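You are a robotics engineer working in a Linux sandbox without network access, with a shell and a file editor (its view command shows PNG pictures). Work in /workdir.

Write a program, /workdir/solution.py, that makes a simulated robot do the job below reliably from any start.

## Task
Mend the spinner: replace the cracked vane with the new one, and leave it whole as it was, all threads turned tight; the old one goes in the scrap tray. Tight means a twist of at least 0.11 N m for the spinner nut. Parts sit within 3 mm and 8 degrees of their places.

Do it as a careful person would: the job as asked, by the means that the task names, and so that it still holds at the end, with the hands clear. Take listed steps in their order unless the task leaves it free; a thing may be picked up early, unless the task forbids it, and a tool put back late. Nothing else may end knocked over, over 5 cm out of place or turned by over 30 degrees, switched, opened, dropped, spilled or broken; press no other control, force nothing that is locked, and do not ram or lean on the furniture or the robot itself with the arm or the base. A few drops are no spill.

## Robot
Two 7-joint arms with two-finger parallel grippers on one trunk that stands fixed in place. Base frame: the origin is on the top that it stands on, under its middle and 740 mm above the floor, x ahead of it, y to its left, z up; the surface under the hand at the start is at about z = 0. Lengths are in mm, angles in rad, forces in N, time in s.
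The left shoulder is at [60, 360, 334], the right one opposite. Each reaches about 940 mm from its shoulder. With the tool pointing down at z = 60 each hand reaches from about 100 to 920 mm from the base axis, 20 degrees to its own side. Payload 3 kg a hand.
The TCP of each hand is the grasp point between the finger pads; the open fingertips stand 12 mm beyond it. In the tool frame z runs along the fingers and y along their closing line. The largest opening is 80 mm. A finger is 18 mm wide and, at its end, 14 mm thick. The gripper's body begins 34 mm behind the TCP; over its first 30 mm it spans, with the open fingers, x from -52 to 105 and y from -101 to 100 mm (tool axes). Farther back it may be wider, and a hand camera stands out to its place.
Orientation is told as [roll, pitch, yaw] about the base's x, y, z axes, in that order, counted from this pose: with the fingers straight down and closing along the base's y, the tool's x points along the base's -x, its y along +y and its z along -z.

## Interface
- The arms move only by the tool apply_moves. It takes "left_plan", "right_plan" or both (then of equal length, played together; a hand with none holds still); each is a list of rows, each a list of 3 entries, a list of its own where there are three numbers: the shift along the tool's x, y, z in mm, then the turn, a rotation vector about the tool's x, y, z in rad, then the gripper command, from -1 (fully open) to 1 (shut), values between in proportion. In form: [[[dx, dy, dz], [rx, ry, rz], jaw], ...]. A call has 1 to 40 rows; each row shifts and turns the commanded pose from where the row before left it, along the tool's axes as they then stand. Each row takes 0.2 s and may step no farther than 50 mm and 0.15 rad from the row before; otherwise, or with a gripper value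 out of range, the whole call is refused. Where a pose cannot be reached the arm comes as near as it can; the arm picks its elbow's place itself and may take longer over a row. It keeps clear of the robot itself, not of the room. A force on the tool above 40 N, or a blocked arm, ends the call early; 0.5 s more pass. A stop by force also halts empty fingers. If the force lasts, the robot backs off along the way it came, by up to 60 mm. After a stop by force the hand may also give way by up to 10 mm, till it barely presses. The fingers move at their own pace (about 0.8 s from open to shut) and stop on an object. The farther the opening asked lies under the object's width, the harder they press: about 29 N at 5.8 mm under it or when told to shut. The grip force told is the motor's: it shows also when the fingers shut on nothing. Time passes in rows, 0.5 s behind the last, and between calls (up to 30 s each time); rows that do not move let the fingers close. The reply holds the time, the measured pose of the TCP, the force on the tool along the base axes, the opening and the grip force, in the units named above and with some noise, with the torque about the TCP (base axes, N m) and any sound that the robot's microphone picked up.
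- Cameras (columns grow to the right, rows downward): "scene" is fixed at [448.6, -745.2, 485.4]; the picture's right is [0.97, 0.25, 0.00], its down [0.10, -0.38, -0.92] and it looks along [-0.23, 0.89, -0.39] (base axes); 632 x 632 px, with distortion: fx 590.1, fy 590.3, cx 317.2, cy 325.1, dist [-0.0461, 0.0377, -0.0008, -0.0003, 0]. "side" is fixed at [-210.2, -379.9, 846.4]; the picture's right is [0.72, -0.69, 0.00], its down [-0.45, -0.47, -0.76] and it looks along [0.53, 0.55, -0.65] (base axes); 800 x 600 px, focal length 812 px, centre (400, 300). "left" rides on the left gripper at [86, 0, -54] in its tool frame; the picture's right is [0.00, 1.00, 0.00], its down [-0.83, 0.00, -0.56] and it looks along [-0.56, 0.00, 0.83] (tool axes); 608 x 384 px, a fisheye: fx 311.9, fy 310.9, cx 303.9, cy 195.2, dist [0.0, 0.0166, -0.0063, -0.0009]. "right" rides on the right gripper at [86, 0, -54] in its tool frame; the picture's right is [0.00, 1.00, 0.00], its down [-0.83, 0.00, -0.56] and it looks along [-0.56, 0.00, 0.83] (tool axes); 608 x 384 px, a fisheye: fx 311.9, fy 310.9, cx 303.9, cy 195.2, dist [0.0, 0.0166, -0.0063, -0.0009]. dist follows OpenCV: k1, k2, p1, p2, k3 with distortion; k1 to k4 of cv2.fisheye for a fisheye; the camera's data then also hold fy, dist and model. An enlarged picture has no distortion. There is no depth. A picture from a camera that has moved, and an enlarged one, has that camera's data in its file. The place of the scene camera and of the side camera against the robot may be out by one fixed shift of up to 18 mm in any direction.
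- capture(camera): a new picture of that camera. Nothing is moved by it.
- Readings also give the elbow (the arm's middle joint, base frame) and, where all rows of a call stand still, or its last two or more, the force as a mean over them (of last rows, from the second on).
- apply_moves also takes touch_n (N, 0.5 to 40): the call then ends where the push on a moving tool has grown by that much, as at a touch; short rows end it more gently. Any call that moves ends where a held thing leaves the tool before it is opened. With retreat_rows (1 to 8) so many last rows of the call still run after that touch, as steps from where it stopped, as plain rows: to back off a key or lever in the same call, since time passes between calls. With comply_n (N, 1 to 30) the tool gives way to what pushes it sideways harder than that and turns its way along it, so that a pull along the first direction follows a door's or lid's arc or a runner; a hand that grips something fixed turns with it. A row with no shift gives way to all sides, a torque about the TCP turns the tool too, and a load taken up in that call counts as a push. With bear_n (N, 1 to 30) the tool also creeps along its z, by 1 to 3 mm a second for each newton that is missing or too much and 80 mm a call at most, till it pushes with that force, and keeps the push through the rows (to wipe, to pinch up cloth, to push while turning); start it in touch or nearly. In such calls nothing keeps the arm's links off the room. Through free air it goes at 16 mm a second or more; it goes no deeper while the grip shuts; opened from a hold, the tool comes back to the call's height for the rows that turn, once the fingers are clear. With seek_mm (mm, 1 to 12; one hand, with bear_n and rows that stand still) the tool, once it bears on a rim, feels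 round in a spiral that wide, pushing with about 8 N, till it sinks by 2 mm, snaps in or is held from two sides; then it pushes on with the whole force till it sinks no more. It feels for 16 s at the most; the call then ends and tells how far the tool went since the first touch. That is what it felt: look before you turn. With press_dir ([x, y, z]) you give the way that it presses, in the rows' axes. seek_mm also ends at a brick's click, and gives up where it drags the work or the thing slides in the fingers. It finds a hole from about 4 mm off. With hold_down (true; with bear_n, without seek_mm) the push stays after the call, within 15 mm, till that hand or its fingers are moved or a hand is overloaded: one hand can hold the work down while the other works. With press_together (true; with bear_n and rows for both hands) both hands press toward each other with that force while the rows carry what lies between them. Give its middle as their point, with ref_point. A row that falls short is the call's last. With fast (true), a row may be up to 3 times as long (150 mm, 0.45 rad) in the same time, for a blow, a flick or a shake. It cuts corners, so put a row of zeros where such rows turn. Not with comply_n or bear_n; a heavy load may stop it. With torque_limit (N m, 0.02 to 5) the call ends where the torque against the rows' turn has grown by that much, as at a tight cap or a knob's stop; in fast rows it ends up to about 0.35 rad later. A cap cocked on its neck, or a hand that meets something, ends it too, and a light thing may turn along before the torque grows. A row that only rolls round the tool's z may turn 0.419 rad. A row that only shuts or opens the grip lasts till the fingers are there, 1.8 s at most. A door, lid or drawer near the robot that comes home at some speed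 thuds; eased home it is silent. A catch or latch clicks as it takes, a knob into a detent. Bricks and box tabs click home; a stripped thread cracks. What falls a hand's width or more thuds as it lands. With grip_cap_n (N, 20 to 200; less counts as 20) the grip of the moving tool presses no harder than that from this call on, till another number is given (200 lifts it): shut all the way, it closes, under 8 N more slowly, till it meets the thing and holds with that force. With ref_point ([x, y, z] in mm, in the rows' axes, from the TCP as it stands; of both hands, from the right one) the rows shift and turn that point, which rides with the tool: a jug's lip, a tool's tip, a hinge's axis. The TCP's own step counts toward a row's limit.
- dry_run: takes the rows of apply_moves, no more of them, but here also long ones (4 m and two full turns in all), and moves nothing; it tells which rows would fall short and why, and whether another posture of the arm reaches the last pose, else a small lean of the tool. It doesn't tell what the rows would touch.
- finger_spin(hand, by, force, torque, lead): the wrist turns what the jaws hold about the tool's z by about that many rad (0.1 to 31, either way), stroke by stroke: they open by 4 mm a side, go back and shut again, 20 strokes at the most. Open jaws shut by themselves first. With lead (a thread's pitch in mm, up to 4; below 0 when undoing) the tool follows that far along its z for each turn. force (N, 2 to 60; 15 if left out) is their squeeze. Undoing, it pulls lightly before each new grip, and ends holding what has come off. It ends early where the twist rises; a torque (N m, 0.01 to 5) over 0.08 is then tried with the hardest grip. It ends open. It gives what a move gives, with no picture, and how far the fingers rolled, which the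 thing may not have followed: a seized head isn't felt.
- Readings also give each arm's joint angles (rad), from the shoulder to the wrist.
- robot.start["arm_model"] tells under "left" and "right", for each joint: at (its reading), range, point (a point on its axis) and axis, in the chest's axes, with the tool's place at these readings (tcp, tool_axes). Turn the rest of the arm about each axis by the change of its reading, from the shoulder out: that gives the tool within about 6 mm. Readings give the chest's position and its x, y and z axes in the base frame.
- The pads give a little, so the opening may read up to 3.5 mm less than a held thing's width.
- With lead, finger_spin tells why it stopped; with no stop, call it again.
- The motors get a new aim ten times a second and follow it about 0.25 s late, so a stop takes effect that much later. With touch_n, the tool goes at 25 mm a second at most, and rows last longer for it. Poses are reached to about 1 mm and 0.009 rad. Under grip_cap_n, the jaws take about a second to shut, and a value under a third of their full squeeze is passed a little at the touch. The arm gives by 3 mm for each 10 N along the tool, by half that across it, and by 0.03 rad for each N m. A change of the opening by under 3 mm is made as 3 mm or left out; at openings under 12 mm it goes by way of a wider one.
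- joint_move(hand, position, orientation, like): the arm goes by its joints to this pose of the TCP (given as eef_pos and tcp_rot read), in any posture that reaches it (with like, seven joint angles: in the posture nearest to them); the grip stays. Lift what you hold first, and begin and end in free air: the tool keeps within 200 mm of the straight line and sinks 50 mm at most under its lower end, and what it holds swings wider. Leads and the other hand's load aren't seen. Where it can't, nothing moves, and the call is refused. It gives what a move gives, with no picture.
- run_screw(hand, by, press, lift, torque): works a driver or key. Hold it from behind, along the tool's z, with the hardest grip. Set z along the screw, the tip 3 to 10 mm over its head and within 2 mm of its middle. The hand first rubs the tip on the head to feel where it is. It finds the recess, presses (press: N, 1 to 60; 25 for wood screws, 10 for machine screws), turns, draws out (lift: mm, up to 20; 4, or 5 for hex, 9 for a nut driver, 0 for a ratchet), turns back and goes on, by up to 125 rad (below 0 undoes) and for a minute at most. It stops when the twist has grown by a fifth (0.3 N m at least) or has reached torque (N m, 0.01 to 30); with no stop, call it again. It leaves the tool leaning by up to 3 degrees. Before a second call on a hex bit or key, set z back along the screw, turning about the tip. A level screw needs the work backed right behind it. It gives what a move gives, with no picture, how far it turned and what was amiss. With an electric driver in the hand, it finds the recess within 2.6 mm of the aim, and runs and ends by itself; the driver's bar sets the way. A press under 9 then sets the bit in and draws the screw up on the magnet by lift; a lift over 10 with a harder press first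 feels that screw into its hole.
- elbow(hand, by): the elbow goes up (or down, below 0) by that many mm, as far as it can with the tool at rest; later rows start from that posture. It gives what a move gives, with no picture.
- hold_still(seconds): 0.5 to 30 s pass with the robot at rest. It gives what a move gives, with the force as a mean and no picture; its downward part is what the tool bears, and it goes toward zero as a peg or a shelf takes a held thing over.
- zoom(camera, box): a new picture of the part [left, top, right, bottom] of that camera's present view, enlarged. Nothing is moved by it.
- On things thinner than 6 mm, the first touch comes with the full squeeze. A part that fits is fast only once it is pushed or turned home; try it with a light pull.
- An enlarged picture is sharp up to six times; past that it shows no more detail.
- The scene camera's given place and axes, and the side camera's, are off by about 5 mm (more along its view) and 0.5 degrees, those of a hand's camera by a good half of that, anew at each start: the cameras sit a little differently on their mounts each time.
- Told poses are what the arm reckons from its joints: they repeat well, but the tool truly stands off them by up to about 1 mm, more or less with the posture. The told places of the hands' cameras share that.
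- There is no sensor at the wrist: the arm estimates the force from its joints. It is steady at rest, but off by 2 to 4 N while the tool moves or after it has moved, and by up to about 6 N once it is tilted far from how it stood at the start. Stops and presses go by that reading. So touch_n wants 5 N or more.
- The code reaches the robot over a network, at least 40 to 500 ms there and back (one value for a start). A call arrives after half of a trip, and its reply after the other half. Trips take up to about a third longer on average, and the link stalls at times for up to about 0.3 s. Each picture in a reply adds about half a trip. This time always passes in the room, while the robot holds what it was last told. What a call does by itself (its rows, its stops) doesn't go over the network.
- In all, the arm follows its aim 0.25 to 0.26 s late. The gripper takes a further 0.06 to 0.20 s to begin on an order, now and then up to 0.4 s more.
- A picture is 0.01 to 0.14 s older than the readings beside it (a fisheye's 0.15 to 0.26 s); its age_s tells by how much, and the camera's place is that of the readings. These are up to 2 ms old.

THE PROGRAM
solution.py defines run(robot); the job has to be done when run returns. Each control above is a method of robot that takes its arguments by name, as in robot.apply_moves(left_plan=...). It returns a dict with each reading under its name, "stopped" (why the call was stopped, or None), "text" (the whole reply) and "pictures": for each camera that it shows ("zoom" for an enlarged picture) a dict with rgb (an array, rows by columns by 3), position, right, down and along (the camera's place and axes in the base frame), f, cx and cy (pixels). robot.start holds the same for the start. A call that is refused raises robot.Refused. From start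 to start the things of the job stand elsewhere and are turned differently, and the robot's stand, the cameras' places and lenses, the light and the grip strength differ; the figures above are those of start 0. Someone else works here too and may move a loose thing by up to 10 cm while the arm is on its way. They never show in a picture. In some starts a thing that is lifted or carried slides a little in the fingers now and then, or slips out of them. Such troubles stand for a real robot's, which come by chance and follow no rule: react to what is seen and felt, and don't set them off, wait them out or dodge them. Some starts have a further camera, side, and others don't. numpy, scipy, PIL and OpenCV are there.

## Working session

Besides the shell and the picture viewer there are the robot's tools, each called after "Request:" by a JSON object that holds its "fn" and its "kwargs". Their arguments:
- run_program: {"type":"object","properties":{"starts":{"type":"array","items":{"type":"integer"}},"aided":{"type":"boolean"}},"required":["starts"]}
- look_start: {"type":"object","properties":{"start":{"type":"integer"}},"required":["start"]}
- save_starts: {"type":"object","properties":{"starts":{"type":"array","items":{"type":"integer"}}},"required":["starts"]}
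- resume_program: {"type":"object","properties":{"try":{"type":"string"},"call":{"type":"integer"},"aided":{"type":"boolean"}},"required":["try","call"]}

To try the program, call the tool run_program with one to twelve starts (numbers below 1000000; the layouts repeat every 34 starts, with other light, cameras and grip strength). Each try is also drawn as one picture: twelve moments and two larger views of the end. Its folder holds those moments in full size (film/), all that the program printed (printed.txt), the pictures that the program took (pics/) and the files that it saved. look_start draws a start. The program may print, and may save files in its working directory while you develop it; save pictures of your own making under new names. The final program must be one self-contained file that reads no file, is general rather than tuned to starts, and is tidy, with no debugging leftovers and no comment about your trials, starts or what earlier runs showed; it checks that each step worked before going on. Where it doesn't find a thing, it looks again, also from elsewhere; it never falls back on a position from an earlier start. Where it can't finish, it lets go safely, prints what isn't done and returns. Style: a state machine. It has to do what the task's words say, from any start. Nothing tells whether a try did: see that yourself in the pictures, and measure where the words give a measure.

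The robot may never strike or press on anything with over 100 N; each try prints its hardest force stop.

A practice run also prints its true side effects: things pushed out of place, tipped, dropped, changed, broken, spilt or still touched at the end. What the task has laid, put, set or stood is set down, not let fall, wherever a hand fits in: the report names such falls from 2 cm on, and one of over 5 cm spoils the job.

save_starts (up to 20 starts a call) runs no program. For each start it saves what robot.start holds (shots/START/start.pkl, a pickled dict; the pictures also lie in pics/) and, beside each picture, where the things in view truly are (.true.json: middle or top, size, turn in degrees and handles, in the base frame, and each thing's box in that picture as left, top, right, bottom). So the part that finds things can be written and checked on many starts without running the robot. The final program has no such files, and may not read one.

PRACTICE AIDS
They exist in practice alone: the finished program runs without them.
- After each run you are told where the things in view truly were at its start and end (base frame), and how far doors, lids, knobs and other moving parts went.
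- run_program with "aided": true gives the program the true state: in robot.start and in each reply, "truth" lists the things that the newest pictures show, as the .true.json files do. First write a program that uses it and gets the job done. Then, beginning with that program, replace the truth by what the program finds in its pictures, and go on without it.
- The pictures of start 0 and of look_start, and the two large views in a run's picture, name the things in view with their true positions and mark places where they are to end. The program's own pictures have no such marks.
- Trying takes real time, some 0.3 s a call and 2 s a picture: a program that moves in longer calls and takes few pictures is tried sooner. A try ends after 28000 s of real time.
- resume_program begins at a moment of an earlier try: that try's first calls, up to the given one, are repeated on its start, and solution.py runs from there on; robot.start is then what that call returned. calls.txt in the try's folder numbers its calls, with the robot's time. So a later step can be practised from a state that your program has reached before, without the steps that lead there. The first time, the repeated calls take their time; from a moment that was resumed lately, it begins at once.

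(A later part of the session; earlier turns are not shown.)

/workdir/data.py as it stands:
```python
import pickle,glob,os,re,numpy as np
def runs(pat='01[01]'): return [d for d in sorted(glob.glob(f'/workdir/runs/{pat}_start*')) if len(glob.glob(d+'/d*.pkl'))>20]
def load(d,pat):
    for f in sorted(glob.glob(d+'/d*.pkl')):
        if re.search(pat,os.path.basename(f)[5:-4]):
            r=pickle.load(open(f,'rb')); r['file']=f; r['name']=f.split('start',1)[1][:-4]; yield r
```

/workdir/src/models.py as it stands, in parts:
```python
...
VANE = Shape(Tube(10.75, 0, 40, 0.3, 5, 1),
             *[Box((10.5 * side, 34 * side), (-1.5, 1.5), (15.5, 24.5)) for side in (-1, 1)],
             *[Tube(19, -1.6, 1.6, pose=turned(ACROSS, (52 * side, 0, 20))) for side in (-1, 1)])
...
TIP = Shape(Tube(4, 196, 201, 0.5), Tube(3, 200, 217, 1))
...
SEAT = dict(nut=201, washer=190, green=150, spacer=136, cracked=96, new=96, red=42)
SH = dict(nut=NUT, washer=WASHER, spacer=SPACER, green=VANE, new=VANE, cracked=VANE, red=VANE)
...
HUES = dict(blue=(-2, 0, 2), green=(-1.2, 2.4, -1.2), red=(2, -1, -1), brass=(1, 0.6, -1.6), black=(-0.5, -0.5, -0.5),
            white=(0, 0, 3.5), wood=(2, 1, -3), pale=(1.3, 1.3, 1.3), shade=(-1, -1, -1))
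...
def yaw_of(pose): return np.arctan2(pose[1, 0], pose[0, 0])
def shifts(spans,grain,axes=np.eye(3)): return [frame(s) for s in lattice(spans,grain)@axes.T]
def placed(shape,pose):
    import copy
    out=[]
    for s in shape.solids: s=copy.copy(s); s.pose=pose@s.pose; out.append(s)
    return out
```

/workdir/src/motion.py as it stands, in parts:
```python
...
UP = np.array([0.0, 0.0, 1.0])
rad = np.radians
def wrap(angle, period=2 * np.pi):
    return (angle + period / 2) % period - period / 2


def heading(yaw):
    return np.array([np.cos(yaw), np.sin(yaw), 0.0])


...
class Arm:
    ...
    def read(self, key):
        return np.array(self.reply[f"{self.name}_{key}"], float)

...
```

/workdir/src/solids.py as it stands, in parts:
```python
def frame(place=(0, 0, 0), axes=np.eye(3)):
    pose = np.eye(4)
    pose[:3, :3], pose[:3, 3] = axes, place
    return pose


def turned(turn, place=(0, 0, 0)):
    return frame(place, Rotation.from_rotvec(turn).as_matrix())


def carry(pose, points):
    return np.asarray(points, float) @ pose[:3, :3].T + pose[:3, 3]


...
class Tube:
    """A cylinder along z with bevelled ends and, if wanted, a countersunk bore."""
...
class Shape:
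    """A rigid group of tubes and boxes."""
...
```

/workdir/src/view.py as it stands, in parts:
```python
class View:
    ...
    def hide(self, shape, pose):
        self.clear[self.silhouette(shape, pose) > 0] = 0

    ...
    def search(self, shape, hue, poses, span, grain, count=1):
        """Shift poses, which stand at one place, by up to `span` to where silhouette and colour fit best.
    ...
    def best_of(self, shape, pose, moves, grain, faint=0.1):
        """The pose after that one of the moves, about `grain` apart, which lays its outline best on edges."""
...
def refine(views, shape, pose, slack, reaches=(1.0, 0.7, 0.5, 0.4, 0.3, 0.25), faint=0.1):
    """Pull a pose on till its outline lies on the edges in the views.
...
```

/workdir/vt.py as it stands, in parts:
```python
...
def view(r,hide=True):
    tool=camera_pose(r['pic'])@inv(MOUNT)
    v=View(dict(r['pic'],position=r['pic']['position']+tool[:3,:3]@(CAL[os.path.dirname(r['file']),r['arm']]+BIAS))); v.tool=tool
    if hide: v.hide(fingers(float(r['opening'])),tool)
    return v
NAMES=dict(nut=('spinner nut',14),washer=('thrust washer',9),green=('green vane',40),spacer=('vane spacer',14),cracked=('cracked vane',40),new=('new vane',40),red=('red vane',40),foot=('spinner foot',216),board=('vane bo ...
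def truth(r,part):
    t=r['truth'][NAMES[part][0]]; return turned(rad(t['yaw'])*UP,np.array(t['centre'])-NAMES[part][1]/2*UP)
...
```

View /workdir/my/s1.png

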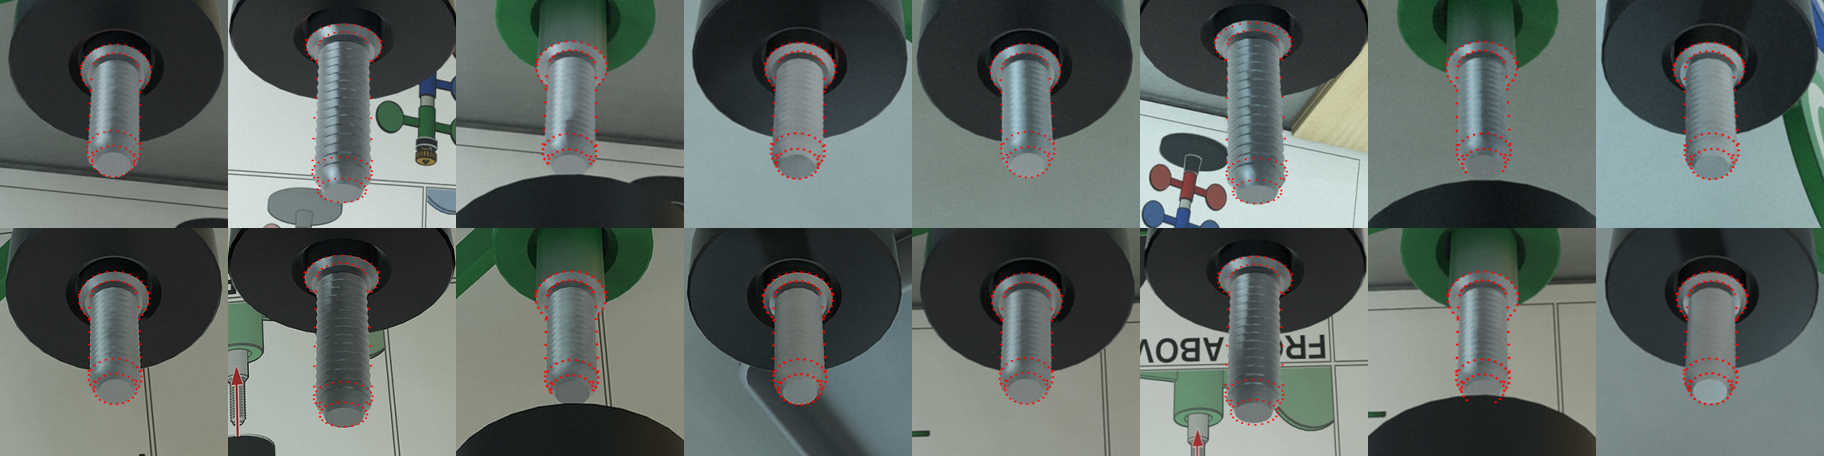

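```bash
cd /workdir && sed -i 's/^TIP = .*/TIP = Shape(Tube(4.25, 190, 201, 1), Tube(3, 199, 217, 1.1))\nFLAT = Shape(Tube(1.9, 216.9, 217))/' src/models.py && cat > t10.py <<'EOF'
from vt import *
import time,sys
rng=np.random.default_rng(0)
res={}
BELOW=dict(new='red',spacer='new',green='spacer',washer='green',nut='washer')
for d in runs():
  for r in load(d,'^(hover|at|beside|fitted)_(nut|washer|spacer|green|new|cracked)'):
    kind,part=r['tag'].rsplit('_',1); T=truth(r,'foot'); Tp=truth(r,part)
    if 'beside' not in kind and norm((Tp-T)[:2,3])>5: continue
    v=view(r); t0=time.time()
    if 'beside' in kind: v.hide(SH[part],Tp)
    if kind=='fitted' and SH[part] is VANE or kind=='hover' and SH[part] is VANE or r['tag'] in('at_spacer','at_cracked'): continue
    top=BELOW[part] if kind=='beside' else part
    p=frame(T[:3,3]+[*rng.uniform(-3,3,2),0])
    ring=Shape(SH[top].solids[0]); both=Shape(*TIP.solids,*placed(ring,frame(SEAT[top]*UP)))
    p=v.best_of(both,p,shifts([5,5,0],.3),.3); p0,sc=refine([v],both,p,[1,1,.15,0,0,0],reaches=(.5,.4,.3,.25))
    if r['arm']=='left':
        disc=Shape(Tube(1.9,-.1,0))
        sc,p=v.search(disc,HUES['pale'],[frame(p[:3,3]+217*UP)],5,.2)[0]
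        p,q=refine([v],disc,p,[1,1,0,0,0,0],reaches=(.3,.25,.2)); p=frame(-217*UP)@p
    elif top=='nut': p,q=p0,sc
    else:
        p=v.best_of(TIP,p0,shifts([1.2,1.2,0],.15),.2)
        p,q=refine([v],TIP,p,[1,1,.15,0,0,0],reaches=(.3,.25,.2))
    e=(p-T)[:3,3]; ya=heading(np.arctan2(-v.tool[0,1],v.tool[1,1])); e=[e@ya,e@np.cross(UP,ya),e[2]]
    res.setdefault(r['tag'],[]).append([*e,sc,q,norm((p-p0)[:2,3]),time.time()-t0])
    if norm(e)>2.2: print(r['name'],np.round(res[r['tag']][-1],2))
for k,a in sorted(res.items()):
    a=np.array(a); print('%-18s'%k,len(a),np.median(a,0).round(2),a.std(0).round(2)[:2],'min',a.min(0).round(2)[3:5],'max',a.max(0).round(2)[4:6])
EOF
cat > t11.py <<'EOF'
from vt import *
import time,sys
GZ=dict(nut=13.4,washer=13.4,spacer=16.5,green=41,new=41,cracked=41); H=dict(nut=14,washer=9,spacer=14)
rng=np.random.default_rng(1)
def turns(pivot,axis,angles): return [frame(pivot)@turned(a*axis)@frame(-pivot) for a in angles]
res={}
for d in runs():
  for r in load(d,'^(held|carried|aligned|full_beside)_'):
    kind,part=r['tag'].rsplit('_',1); Tp=truth(r,part); v=view(r); t0=time.time(); s=SH[part]; vane=s is VANE
    if norm((Tp-v.tool)[:3,3])>60 or (kind=='aligned' and vane) or (kind=='full_beside' and not vane): continue
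    ya=heading(np.arctan2(-v.tool[0,1],v.tool[1,1])); ax=v.tool[:3,:3]
    p=turned(UP*(yaw_of(Tp)+rng.uniform(-.15,.15)),v.tool[:3,3]-GZ[part]*UP-ya*2*(r['arm']=='left' or vane)+ax@[rng.uniform(-3,3),0,rng.uniform(-3,3)])
    top=Shape(Tube(10.75,36,40,.3,5,1)) if vane else s
    p=v.best_of(top,p,shifts([7,0,7],.4,ax),.4)
    if vane:
        c=carry(p,40*UP)
        p=v.best_of(s,p,[a@b for a in turns(c,ax[:,1],rad(np.arange(-15,16,1.5))) for b in turns(c,p[:3,2],rad(np.arange(-15,16,1)))],.6)
    p,q=refine([v],s,p,[2,2,2,.05,.05,.05*vane])
    e=(p-Tp)[:3,3]; e=[e@ya,e@np.cross(UP,ya),e[2]]
    res.setdefault(r['tag'],[]).append([*e,np.degrees(p[:3,2]@ya),np.degrees(p[:3,2]@np.cross(UP,ya)),np.degrees(wrap(yaw_of(p)-yaw_of(Tp)))*vane,q,r['truth'][NAMES[part][0]]['tilt'],time.time()-t0])
    if norm(e)>3 or abs(res[r['tag']][-1][3])>4: print(r['name'],np.round(res[r['tag']][-1],2))
for k,a in sorted(res.items()):
    a=np.array(a); print('%-18s'%k,len(a),np.median(a,0).round(1),a.std(0).round(1)[:6],'min',a.min(0).round(2)[6])
EOF
python3 t10.py > o1.txt & python3 t11.py > o2.txt; wait; cat o1.txt o2.txt
```

```text
0/d059_beside_spacer [-1.71  2.75  0.    0.45  0.32  3.79  0.08]
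0/d069_beside_green [-0.25  4.61  0.    0.43  0.5   5.32  0.08]
0/d096_fitted_nut [-2.14 -0.58 -0.05  0.79  0.79  0.    0.07]
12/d049_beside_new [1.96 5.24 0.   0.44 0.48 4.6  0.08]
12/d059_beside_spacer [2.39 1.07 0.   0.41 0.38 2.84 0.08]
12/d069_beside_green [-0.44 -3.97  0.    0.45  0.52  4.67  0.08]
17/d049_beside_new [-1.36 -1.77  0.    0.43  0.38  2.39  0.08]
17/d059_beside_spacer [ 0.62 -5.35  0.    0.42  0.48  4.93  0.08]
17/d069_beside_green [-0.33 -5.4   0.    0.41  0.32  4.54  0.07]
19/d031_hover_spacer [1.8  1.88 0.   0.57 0.35 1.11 0.08]
19/d049_beside_new [0.87 2.75 0.   0.48 0.42 1.71 0.09]
19/d059_beside_spacer [ 3.54 -0.19  0.    0.43  0.32  3.32  0.07]
19/d063_fitted_spacer [1.39 2.   0.   0.56 0.28 1.53 0.08]
19/d069_beside_green [ 4.68 -5.05  0.    0.45  0.4   6.84  0.07]
2/d059_beside_spacer [1.9  4.13 0.   0.45 0.42 3.61 0.07]
2/d069_beside_green [-0.8  -3.85  0.    0.42  0.42  4.44  0.08]
9/d059_beside_spacer [ 0.65 -3.9   0.    0.44  0.57  4.77  0.07]
9/d069_beside_green [ 1.45 -4.47  0.    0.42  0.52  5.42  0.07]
1/d010_at_nut [-2.03  0.99  0.17  0.83  0.83  0.    0.06]
10/d059_beside_spacer [2.3  3.75 0.   0.51 0.35 4.16 0.07]
11/d025_at_green [-4.88  1.53  0.    0.57  0.38  5.31  0.08]
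11/d059_beside_spacer [0.67 3.42 0.   0.45 0.15 2.84 0.07]
13/d063_beside_spacer [-0.03  2.59  0.    0.43  0.38  2.18  0.08]
13/d073_beside_green [-0.86 -4.12  0.    0.43  0.4   5.39  0.07]
14/d049_beside_new [-0.36  2.76  0.    0.52  0.3   1.14  0.09]
14/d059_beside_spacer [1.57 4.69 0.   0.46 0.42 3.68 0.07]
14/d069_beside_green [0.17 5.27 0.   0.44 0.35 3.01 0.07]
15/d059_beside_spacer [ 0.7  -3.63  0.    0.43  0.42  3.85  0.07]
15/d069_beside_green [-0.86  3.97  0.    0.42  0.35  4.4   0.07]
3/d059_beside_spacer [0.77 3.49 0.   0.46 0.35 3.88 0.09]
3/d069_beside_green [-1.05  2.86  0.    0.44  0.35  3.33  0.07]
4/d059_beside_spacer [0.62 3.73 0.   0.53 0.3  3.66 0.07]
4/d069_beside_green [-0.43  3.35  0.    0.46  0.28  2.67  0.07]
6/d031_hover_spacer [2.76 0.5  0.   0.52 0.35 0.88 0.08]
6/d059_beside_spacer [0.47 3.08 0.   0.43 0.3  2.9  0.07]
6/d069_beside_green [ 7.73 -3.84  0.    0.43  0.52  6.81  0.08]
7/d049_beside_new [-1.31  1.97  0.    0.48  0.42  1.85  0.07]
7/d059_beside_spacer [1.23 5.03 0.   0.44 0.42 4.72 0.07]
7/d069_beside_green [2.45 5.65 0.   0.52 0.42 4.78 0.08]
8/d049_beside_new [-1.9   1.34  0.    0.51  0.35  1.33  0.08]
8/d059_beside_spacer [1.01 4.56 0.   0.51 0.2  5.13 0.08]
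8/d069_beside_green [ 8.1  -2.81  0.    0.48  0.42  7.05  0.07]
at_green           18 [0.12 0.37 0.   0.61 0.6  0.22 0.08] [1.25 0.61] min [0.57 0.3 ] max [0.98 5.31]
at_nut             18 [-1.06 -0.07  0.2   0.85  0.85  0.    0.06] [0.65 0.5 ] min [0.71 0.71] max [0.89 0.  ]
at_washer          18 [-0.9   0.24  0.12  0.76  0.48  0.23  0.08] [0.62 0.6 ] min [0.69 0.38] max [0.59 0.39]
beside_green       16 [-0.38 -1.63  0.    0.43  0.4   4.6   0.07] [2.98 4.02] min [0.41 0.28] max [0.52 7.05]
beside_new         16 [-0.67  1.33  0.    0.49  0.34  1.75  0.08] [0.97 1.76] min [0.43 0.22] max [0.48 4.6 ]
beside_nut         15 [-0.35  0.33  0.24  0.71  0.55  0.41  0.08] [0.44 0.41] min [0.58 0.48] max [0.67 0.72]
beside_spacer      16 [0.74 3.25 0.   0.45 0.36 3.74 0.07] [1.13 3.22] min [0.41 0.15] max [0.57 5.13]
beside_washer      15 [-0.44  0.05  0.1   0.56  0.49  0.5   0.08] [0.69 0.58] min [0.47 0.31] max [0.57 0.84]
fitted_nut         15 [-0.43  0.07  0.21  0.77  0.77  0.    0.06] [0.67 0.41] min [0.71 0.71] max [0.83 0.  ]
fitted_spacer      16 [0.66 0.23 0.   0.55 0.34 1.41 0.08] [0.5  0.63] min [0.52 0.25] max [0.35 5.67]
fitted_washer      15 [-0.65 -0.12  0.19  0.67  0.5   0.35  0.09] [0.58 0.52] min [0.6 0.4] max [0.64 0.78]
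hover_nut          18 [-0.51 -0.11  0.22  0.77  0.77  0.    0.06] [0.76 0.51] min [0.64 0.64] max [0.84 0.  ]
hover_spacer       17 [0.97 0.29 0.   0.55 0.35 1.06 0.08] [0.63 0.65] min [0.52 0.28] max [0.4  1.87]
hover_washer       18 [-0.5   0.16  0.23  0.72  0.5   0.22  0.09] [0.66 0.59] min [0.68 0.42] max [0.57 0.29]
0/d068_full_beside_green [-0.65 -1.17  3.07 -0.32  0.43 -0.82  0.69  0.    0.13]
17/d028_carried_green [-0.46 -1.16  2.97 -0.99 -0.1  -0.19  0.73  1.    0.14]
17/d035_carried_spacer [-0.73 -0.92  2.81  0.51  0.12 -0.    0.74  1.    0.06]
17/d048_full_beside_new [-0.56 -0.91  3.09 -0.39  0.31 -0.55  0.73  0.    0.14]
17/d050_carried_new [-0.33 -0.78  2.95 -0.36  0.25 -0.55  0.76  0.    0.13]
17/d057_held_spacer [-1.14 -0.59  2.82  0.11 -0.05  0.    0.77  0.    0.06]
17/d067_held_green [-0.28 -1.63  3.   -0.36  0.01 -0.27  0.69  0.    0.13]
9/d028_carried_green [-0.15  1.44  3.46 -0.47 -0.5  -0.38  0.75  0.    0.15]
9/d067_held_green [-0.71  0.48  3.35 -0.22 -0.37 -0.56  0.73  0.    0.13]
9/d068_full_beside_green [ 0.2   0.66  3.96 -0.47 -0.36 -0.47  0.75  0.    0.13]
9/d070_carried_green [ 0.28  0.81  3.61 -0.51 -0.48 -0.42  0.78  0.    0.13]
1/d028_carried_green [ 1.35  0.35  2.77 -1.09 -0.39 -0.04  0.68  0.    0.13]
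10/d028_carried_green [ 0.25 -0.11  3.    0.05  0.07 -0.23  0.7   0.    0.13]
10/d035_carried_spacer [-0.05 -0.39  3.1   0.74  0.23 -0.    0.73  0.    0.06]
10/d057_held_spacer [ 0.12 -0.1   3.07  0.33  0.35  0.    0.69  0.    0.06]
10/d061_aligned_spacer [ 0.15  0.14  3.09  0.15  0.12 -0.    0.73  0.    0.07]
13/d047_held_new [-0.82 -0.19  3.   -0.31  0.23 -0.16  0.75  0.    0.13]
14/d026_held_green [-0.02  1.51  2.71 -0.19 -0.49 -0.38  0.65  0.    0.13]
3/d026_held_green [-1.09 -0.32  2.96  0.19 -0.06  0.53  0.71  0.    0.13]
3/d050_carried_new [-0.66 -0.35  3.1   0.12 -0.29 -0.45  0.72  0.    0.13]
3/d067_held_green [-1.46 -0.35  3.03  0.14  0.51  0.03  0.7   1.    0.13]
8/d026_held_green [-1.6   1.    3.32  0.45  0.05  0.26  0.69  0.    0.13]
8/d028_carried_green [-1.25  0.71  3.03  0.01  0.58 -0.09  0.75  0.    0.13]
8/d033_held_spacer [-1.36  0.67  2.83  0.54 -0.02 -0.    0.79  0.    0.06]
8/d035_carried_spacer [-1.    0.98  3.61  0.75  0.35 -0.    0.69  0.    0.07]
8/d050_carried_new [-0.7   0.27  3.27  0.28  0.13 -0.18  0.75  0.    0.14]
8/d057_held_spacer [-1.    1.27  2.92  0.46 -0.05  0.    0.66  0.    0.06]
8/d060_carried_spacer [-1.32  0.55  3.2   0.28  0.12  0.    0.74  0.    0.06]
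8/d061_aligned_spacer [-1.8   0.66  3.14  0.32  0.19  0.    0.78  0.    0.06]
8/d067_held_green [-1.16  1.13  3.39  0.34 -0.02  0.33  0.73  0.    0.13]
8/d068_full_beside_green [-1.56 -0.06  3.32  0.52  0.35  0.6   0.7   0.    0.14]
8/d070_carried_green [-1.3   0.28  3.52  0.57  0.18  0.68  0.73  0.    0.14]
aligned_nut        15 [-0.8  0.2  0.3 -0.2 -0.3  0.   0.9  0.   0.1] [0.5 0.4 0.5 0.4 0.4 0. ] min 0.91
aligned_spacer     16 [-0.6  0.3  2.4  0.1 -0.1  0.   0.8  0.   0.1] [0.6 0.4 0.4 0.3 0.3 0. ] min 0.73
aligned_washer     15 [-0.7  0.3  0.5 -0.4 -0.   0.   0.8  0.   0.1] [0.5 0.6 0.5 0.3 0.3 0. ] min 0.8
carried_cracked    16 [-0.2  0.2  1.8 -0.3 -0.2 -0.   0.7  0.   0.1] [0.6 0.5 0.5 0.5 0.3 0.3] min 0.68
carried_green      33 [-0.4  0.3  2.3 -0.3  0.1 -0.1  0.7  0.   0.1] [0.6 0.6 0.5 0.4 0.3 0.3] min 0.64
carried_new        16 [-0.4  0.3  2.4 -0.   0.  -0.2  0.8  0.   0.1] [0.6 0.5 0.5 0.3 0.3 0.2] min 0.66
carried_nut        33 [-0.6  0.3  0.5 -0.1 -0.1  0.   0.9  0.   0.1] [0.5 0.6 0.4 0.3 0.3 0. ] min 0.86
carried_spacer     33 [-0.4  0.3  2.3  0.1 -0.   0.   0.7  0.   0.1] [0.5 0.6 0.5 0.3 0.3 0. ] min 0.63
carried_washer     33 [-0.8  0.   0.5 -0.3  0.   0.   0.9  0.   0.1] [0.5 0.4 0.5 0.3 0.3 0. ] min 0.79
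full_beside_green  16 [-0.4  0.2  2.3 -0.2  0.1 -0.1  0.7  0.   0.1] [0.6 0.6 0.6 0.4 0.2 0.4] min 0.66
full_beside_new    16 [-0.4  0.   2.2 -0.1  0.2 -0.2  0.7  0.   0.1] [0.6 0.5 0.6 0.3 0.3 0.2] min 0.69
held_cracked       16 [-0.1  0.1  1.4 -0.  -0.1 -0.1  0.8  0.   0.1] [0.6 0.5 0.7 0.3 0.3 0.3] min 0.69
held_green         34 [-0.5  0.4  2.3 -0.1  0.   0.   0.7  0.   0.1] [0.6 0.7 0.6 0.3 0.3 0.4] min 0.62
held_new           16 [-0.2  0.3  2.3 -0.2  0.1  0.   0.7  0.   0.1] [0.5 0.6 0.4 0.2 0.2 0.4] min 0.69
held_nut           33 [-0.7 -0.   0.4 -0.1 -0.   0.   0.9  0.   0.1] [0.5 0.5 0.4 0.3 0.3 0. ] min 0.89
held_spacer        33 [-0.5  0.3  2.3  0.1 -0.1  0.   0.8  0.   0.1] [0.5 0.6 0.4 0.3 0.3 0. ] min 0.65
held_washer        33 [-0.7  0.2  0.5 -0.3 -0.   0.   0.9  0.   0.1] [0.5 0.5 0.5 0.3 0.3 0. ] min 0.82
```

```bash
cd /workdir && sed -i 's/^BIAS=.*/BIAS=np.array([.3,0,1.65])/' vt.py && python3 - <<'EOF'
s=open('/workdir/t10.py').read()
a=s.index("        disc=Shape"); b=s.index("    elif top=='nut'")
s=s[:a]+'''        p=v.best_of(FLAT,frame(T[:3,3]+[*rng.uniform(-3,3,2),0]),shifts([6,6,0],.25),.25,.4)
        p,q=refine([v],FLAT,p,[1,1,0,0,0,0],reaches=(.3,.25,.2),faint=.3)
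'''+s[b:]
open('/workdir/t10.py','w').write(s)
EOF
python3 t10.py > o1.txt & python3 t11.py > o2.txt; wait; cat o1.txt; grep -v '^aligned' o2.txt
```

```text
12/d025_at_green [-3.55  2.94  0.    0.77  0.22  3.54  0.11]
17/d025_at_green [-2.2   3.96  0.    0.66  0.2   5.03  0.1 ]
19/d025_at_green [-2.23  5.43  0.    0.67  0.28  4.96  0.12]
2/d025_at_green [-1.29  4.8   0.    0.73  0.28  4.89  0.11]
11/d025_at_green [-2.93  5.36  0.    0.77  0.35  6.18  0.12]
11/d031_hover_spacer [-6.45 -4.46  0.    0.56  0.38  8.24  0.11]
11/d063_fitted_spacer [-1.76  2.44  0.    0.46  0.28  2.79  0.1 ]
14/d025_at_green [-0.73  5.6   0.    0.69  0.22  4.77  0.1 ]
15/d025_at_green [-3.62 -4.64  0.    0.67  0.38  5.81  0.11]
3/d031_hover_spacer [-7.1   4.27  0.    0.55  0.42  7.96  0.1 ]
3/d063_fitted_spacer [-7.24 -5.46  0.    0.43  0.28  7.6   0.1 ]
4/d025_at_green [-4.82  4.88  0.    0.75  0.38  6.59  0.11]
4/d063_fitted_spacer [-8.93  3.85  0.    0.42  0.25  9.44  0.1 ]
5/d025_at_green [-1.58  5.17  0.    0.75  0.22  4.91  0.11]
6/d025_at_green [0.02 5.38 0.   0.75 0.28 5.02 0.11]
7/d063_fitted_spacer [-6.62  5.7   0.    0.39  0.42  7.9   0.1 ]
at_green           18 [-0.64  1.78  0.    0.74  0.34  4.16  0.11] [1.49 2.92] min [0.64 0.2 ] max [0.6  6.59]
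at_nut             18 [-0.56 -0.09 -0.12  0.85  0.85  0.    0.07] [0.61 0.5 ] min [0.71 0.71] max [0.89 0.  ]
at_washer          18 [-0.54  0.26 -0.16  0.76  0.42  0.34  0.09] [0.55 0.59] min [0.73 0.29] max [0.56 0.59]
beside_green       16 [0.43 0.42 0.   0.48 0.68 0.52 0.1 ] [0.61 0.62] min [0.37 0.45] max [0.82 0.84]
beside_new         16 [0.43 0.26 0.   0.41 0.65 0.19 0.11] [0.53 0.62] min [0.31 0.45] max [0.95 1.62]
beside_nut         15 [0.18 0.3  0.12 0.71 0.56 0.47 0.09] [0.45 0.41] min [0.67 0.49] max [0.66 0.81]
beside_spacer      16 [0.32 0.42 0.   0.58 0.78 0.21 0.1 ] [0.52 0.56] min [0.47 0.48] max [1.  0.9]
beside_washer      15 [-0.01  0.    0.08  0.58  0.48  0.64  0.08] [0.69 0.57] min [0.52 0.36] max [0.56 0.84]
fitted_nut         15 [0.13 0.09 0.09 0.8  0.8  0.   0.06] [0.65 0.41] min [0.74 0.74] max [0.85 0.  ]
fitted_spacer      16 [-0.56  0.54  0.    0.44  0.41  0.66  0.1 ] [3.01 2.25] min [0.36 0.2 ] max [0.95 9.44]
fitted_washer      15 [-0.07 -0.11  0.04  0.69  0.52  0.39  0.09] [0.54 0.51] min [0.63 0.44] max [0.61 0.79]
hover_nut          18 [-0.02 -0.13  0.1   0.8   0.8   0.    0.06] [0.73 0.51] min [0.73 0.73] max [0.85 0.  ]
hover_spacer       17 [0.08 0.47 0.   0.49 0.45 0.15 0.1 ] [2.31 1.6 ] min [0.42 0.25] max [0.82 8.24]
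hover_washer       18 [0.1  0.17 0.09 0.73 0.53 0.26 0.09] [0.63 0.58] min [0.66 0.43] max [0.61 0.43]
carried_cracked    16 [ 0.   0.2  0.5 -0.3 -0.2 -0.   0.7  0.   0.1] [0.6 0.5 0.4 0.6 0.4 0.3] min 0.7
carried_green      33 [-0.1  0.3  1.2 -0.3  0.1 -0.1  0.7  0.   0.1] [0.6 0.6 0.5 0.4 0.3 0.3] min 0.63
carried_new        16 [-0.2  0.3  1.1 -0.   0.  -0.2  0.8  0.   0.1] [0.6 0.5 0.5 0.3 0.3 0.2] min 0.65
carried_nut        33 [ 0.4  0.3 -0.2 -0.2 -0.1  0.   0.9  0.   0.1] [0.5 0.6 0.4 0.3 0.3 0. ] min 0.88
carried_spacer     33 [-0.2  0.3  1.2  0.1 -0.   0.   0.7  0.   0.1] [0.5 0.6 0.4 0.3 0.3 0. ] min 0.64
carried_washer     33 [ 0.3  0.  -0.1 -0.3  0.   0.   0.9  0.   0.1] [0.4 0.4 0.5 0.3 0.3 0. ] min 0.79
full_beside_green  16 [-0.1  0.3  1.2 -0.2  0.1 -0.1  0.7  0.   0.1] [0.6 0.6 0.6 0.4 0.2 0.4] min 0.66
full_beside_new    16 [-0.1  0.   1.2 -0.1  0.2 -0.2  0.8  0.   0.1] [0.6 0.5 0.6 0.3 0.4 0.2] min 0.68
held_cracked       16 [ 0.1  0.1  0.1  0.  -0.  -0.1  0.8  0.   0.1] [0.6 0.4 0.8 0.3 0.3 0.3] min 0.69
held_green         34 [-0.3  0.4  1.2 -0.1  0.   0.   0.7  0.   0.1] [0.6 0.7 0.5 0.3 0.3 0.4] min 0.61
held_new           16 [ 0.1  0.3  1.2 -0.2  0.   0.   0.7  0.   0.1] [0.6 0.6 0.4 0.3 0.2 0.4] min 0.7
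held_nut           33 [ 0.4 -0.  -0.2 -0.1 -0.   0.   0.9  0.   0.1] [0.5 0.5 0.4 0.3 0.3 0. ] min 0.88
held_spacer        33 [-0.3  0.3  1.1  0.1 -0.1  0.   0.8  0.   0.1] [0.5 0.6 0.4 0.3 0.3 0. ] min 0.66
held_washer        33 [ 0.3  0.2 -0.1 -0.3 -0.   0.   0.9  0.   0.1] [0.5 0.5 0.5 0.3 0.3 0. ] min 0.8
```

```bash
cd /workdir && for d in runs/01[01]_start*; do grep -q ' more ' $d/log.txt 2>/dev/null && { echo -n "${d:9} "; python3 - $d/log.txt <<'EOF'
import sys,re
L=open(sys.argv[1]).read().split('\n'); i=max(k for k,l in enumerate(L) if ' spin ' in l); o=[]
for l in L[i-1:]:
    m=re.search(r' r (\w+) \[.*?\] \[(.*?)\] F .* M (\S+) o (\S+) (\S+)',l)
    if m and m[1] in('do','spin','shut','more','open'): o.append(f"{m[1][:2]}:{m[3]}"+(f"(g{m[5]})" if m[1]=='shut' else ''))
    m=re.search(r'spinner foot \[(.*?)\]',l)
    if m: o.append('foot'+m[1].split(',')[3])
    m=re.search(r'spinner nut \[(.*?)\]',l)
    if m: o.append('n'+m[1].split(',')[3].strip())
print(' '.join(o))
EOF
}; done; grep ' spin ' runs/011_start7/log.txt | cut -c150-; python3 -c "
import pickle;s=pickle.load(open('/workdir/shots/0/start.pkl','rb'));m=s['arm_model']
for h in m:
  try: print(h,[j['range'] for j in m[h]['joints']])
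  except Exception as e: print(h,str(m[h])[:300])"
```

```text
start0 n129 sp:0.09 n65 sh:0.09(g29.2) mo:0.48 foot -65 mo:0.42 mo:0.38 mo:0.46 mo:0.33 mo:0.26 mo:0.34 mo:0.17 op:0.06
start12 n94 sp:-0.08 n53 sh:-0.07(g42.0) mo:0.11 n51 mo:0.06 mo:0.11 n48 mo:0.16 n46 mo:0.09 n44 mo:0.23 mo:0.2 mo:0.37 n42 op:-0.04
start17 n142 sp:-0.02 n97 sh:-0.02(g27.2) mo:0.21 mo:0.27 n94 mo:0.1 n92 mo:0.11 n90 mo:0.24 mo:0.29 mo:0.1 mo:0.08 op:-0.22
start19 n113 sp:0.08 foot -75 n60 sh:0.08(g25.8) mo:0.16 n58 mo:0.23 n56 mo:0.19 mo:0.27 n53 mo:0.4 mo:0.59 mo:0.58 mo:0.51 op:0.18
start9 n151 sp:-0.09 foot -44 n93 sh:-0.08(g36.6) mo:0.4 n91 mo:0.38 foot -46 mo:0.29 foot -48 n88 mo:0.32 mo:0.04 foot -51 n85 mo:0.22 foot -53 n83 mo:0.12 mo:0.08 foot -56 n80 op:-0.06
start10 n49 sp:-0.14 foot -150 n-16 sh:-0.15(g28.1) mo:0.15 mo:0.36 mo:0.23 mo:0.25 mo:0.21 op:-0.11
start11 n177 sp:0.08 n34 sh:0.07(g24.5) mo:0.07 n32 mo:0.02 mo:0.0 n29 mo:0.06 n27 mo:0.0 n25 op:-0.04
start13 n103 sp:-0.02 n34 sh:0.03(g34.1) mo:0.34 foot -91 mo:0.34 mo:0.26 mo:0.3 mo:0.29 op:-0.01
start14 n68 sp:-0.11 foot -117 n13 sh:-0.11(g36.1) mo:0.4 mo:0.4 foot -119 n11 mo:0.2 foot -121 n9 mo:0.25 n7 mo:0.1 foot -124 op:-0.05
start15 n128 sp:-0.1 n73 sh:-0.1(g25.4) mo:0.14 mo:0.28 mo:0.24 mo:0.3 mo:0.29 op:-0.01
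start3 n79 sp:0.21 n-64 sh:0.21(g31.5) mo:0.02 mo:0.23 n-67 mo:0.25 n-69 mo:0.13 mo:0.13 n-72 op:0.13
start4 n49 sp:0.01 foot -129 n-2 sh:0.05(g34.1) mo:0.38 mo:0.42 mo:0.31 foot -131 n-4 mo:0.6 mo:0.59 op:0.27
start6 n73 sp:0.07 n23 sh:0.09(g27.1) mo:0.52 mo:0.48 mo:0.45 mo:0.42 mo:0.4 op:0.07
start7 n95 sp:-0.14 foot -106 n26 sh:-0.13(g43.5) mo:0.14 mo:0.07 foot -108 n23 mo:0.1 mo:0.17 foot -110 n20 mo:0.12 foot -112 n18 op:-0.2
start8 n74 sp:0.05 foot -120 n2 sh:0.05(g37.8) mo:0.33 foot -122 mo:0.45 n-1 mo:0.24 foot -125 mo:0.35 n-4 mo:0.31 foot -128 n-6 op:-0.05
led: 1.1', 'strokes: 3', 'stopped: the twist at the wrist rose to the torque asked for']
left {'at': [0.0562, -0.4688, -0.02356, 2.33141, -0.01222, 1.27758, 0.03752], 'range': [[-2.86234, 2.86234], [-1.72788, 1.72788], [-2.86234, 2.86234], [0.10472, 3.03687], [-2.86234, 2.86234], [-0.57596, 3.12414], [-3.64774, 2.07694]], 'point': [[60.0, 360.0, 0.0], [60.0, 360.0, 0.0], [-82.6, 368.0, 281.9
right {'at': [0.49916, -0.15725, 0.08866, 2.13436, 0.01606, 1.16623, 0.58172], 'range': [[-2.86234, 2.86234], [-1.72788, 1.72788], [-2.86234, 2.86234], [0.10472, 3.03687], [-2.86234, 2.86234], [-0.57596, 3.12414], [-3.64774, 2.07694]], 'point': [[60.0, -360.0, 0.0], [60.0, -360.0, 0.0], [16.6, -383.7, 312
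```

```bash
cd /workdir && df -h . | tail -1; cat mock.py | head -80; grep -h 'stopped' runs/011_start*/log.txt | sed 's/.*\(stopped[^]]*\)\].*/\1/' | sed 's/[0-9.]\+/N/g' | sort | uniq -c | sort -rn | head; grep -h dry runs/011_start7/log.txt | cut -c1-400; head -5 runs/011_start7/calls.txt
```

```text
/dev/vda        252G  4.0G   78G   5% /
"""kinematic stand-in for the robot, to catch slips in the logic"""
import sys, os, pickle, json, glob, numpy as np, copy
from scipy.spatial.transform import Rotation as Rot
sys.path.insert(0,'/workdir')
from lib0 import rot_of, rpy_of
from kin import layout, Kin
class Mock:
    class Refused(Exception): pass
    def __init__(s, sn):
        s.start=pickle.load(open(f'/workdir/shots/{sn}/start.pkl','rb')); s.t=0
        os.chdir('/workdir'); T=layout(sn); T0=layout(0); os.makedirs('/tmp/mock',exist_ok=True); os.chdir('/tmp/mock')
        for n in T0: T.setdefault(n,T0[n])
        s.T=T; s.start['truth']=s.truth()
        s.p={h:np.array(s.start[h+'_eef_pos'],float) for h in ('left','right')}; s.R={h:rot_of(s.start[h+'_tcp_rot']) for h in s.p}
        s.K={h:Kin(s.start['arm_model'][h]) for h in s.p}; s.q={h:s.K[h].q0 for h in s.p}
        s.o={h:80 for h in s.p}; s.held={h:None for h in s.p}
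    def truth(s): return copy.deepcopy(list(s.T.values()))
    def reply(s):
        r=dict(clock=s.t,stopped=None,text='',truth=s.truth(),pictures={})
        for h in s.p: r.update({h+'_eef_pos':s.p[h].round(1).tolist(),h+'_tcp_rot':rpy_of(s.R[h]).round(3).tolist(),h+'_ft_force':[0,0,0],h+'_moment':[0,0,0],h+'_opening':s.o[h],h+'_grip_force':0,h+'_joint angles':s.q[h].tolist()})
        return r
    def apply_moves(s,left_plan=None,right_plan=None,**kw):
        for h,plan in (('left',left_plan),('right',right_plan)):
            if plan is None: continue
            assert 1<=len(plan)<=40
            json.dumps(plan)
            for d,w,j in plan:
                assert np.linalg.norm(d)<=50 and (np.linalg.norm(w)<=.15 or (w[0]==w[1]==0 and abs(w[2])<=.419)) and -1<=j<=1,(d,w,j)
                y0=rpy_of(s.R[h])[2]; dp=s.R[h]@d; s.p[h]=s.p[h]+dp; s.R[h]=s.R[h]@Rot.from_rotvec(w).as_matrix(); s.t+=.2
                s.q[h],ok=s.K[h].ik(s.p[h],s.R[h],s.q[h],margin=.02,it=20)
                if not ok: print('unreachable',h,s.p[h].round(),rpy_of(s.R[h]).round(2),s.q[h].round(2))
                if s.held[h]:
                    t=s.T[s.held[h]]; t['centre']=(np.array(t['centre'])+dp).tolist(); t['yaw']+=np.degrees(rpy_of(s.R[h])[2]-y0)
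                s.o[h]=40*(1-j)
                if j<.9: s.held[h]=None
                elif not s.held[h]:
                    c=[(np.linalg.norm(np.array(t['centre'])+[0,0,t['size'][2]/2]-s.p[h]),n) for n,t in s.T.items() if 'centre' in t and 'foot' not in n]
                    if min(c)[0]<9: s.held[h]=min(c)[1]
        s.t+=.5; return s.reply()
    def capture(s,camera): return dict(pictures={camera:dict(rgb=np.zeros((2,2,3)))},truth=s.truth(),text='')
    def zoom(s,camera,box):
        assert box[0]<box[2] and box[1]<box[3],box
        return dict(pictures={'zoom':dict(rgb=np.zeros((2,2,3)))},truth=s.truth(),text='')
    def dry_run(s,**kw): return dict(text='')
    def hold_still(s,**kw): return s.reply()
    def finger_spin(s,**kw): return s.reply()
for sn in sys.argv[1:]:
    m=Mock(int(sn)); g={}; exec(open('/workdir/solution.py').read(),g); g['run'](m); print(sn,m.t)
     23 stopped in row N (right hand): the force on the tool changed by as much as was asked; the commanded pose now lies on the row's line, as far along as the tool got"
     12 #N dry right every row is in reach {'stopped': None, 'every row is in reach': ''}
     10 stopped in row N (left hand): the force on the tool changed by as much as was asked; the commanded pose now lies on the row's line, as far along as the tool got"
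      5 stopped: the twist at the wrist rose to the torque asked for'
      1 stopped in row N (left hand): the held thing left the tool; the commanded pose is now the measured one'
      1 QUIT over failed stopped in row N (left hand): the held thing left the tool; the commanded pose is now the measured one
#9 dry right every row is in reach {'stopped': None, 'every row is in reach': ''}
1 0.1 s capture
2 0.2 s zoom
3 0.2 s zoom
4 0.3 s capture
5 0.4 s zoom
```

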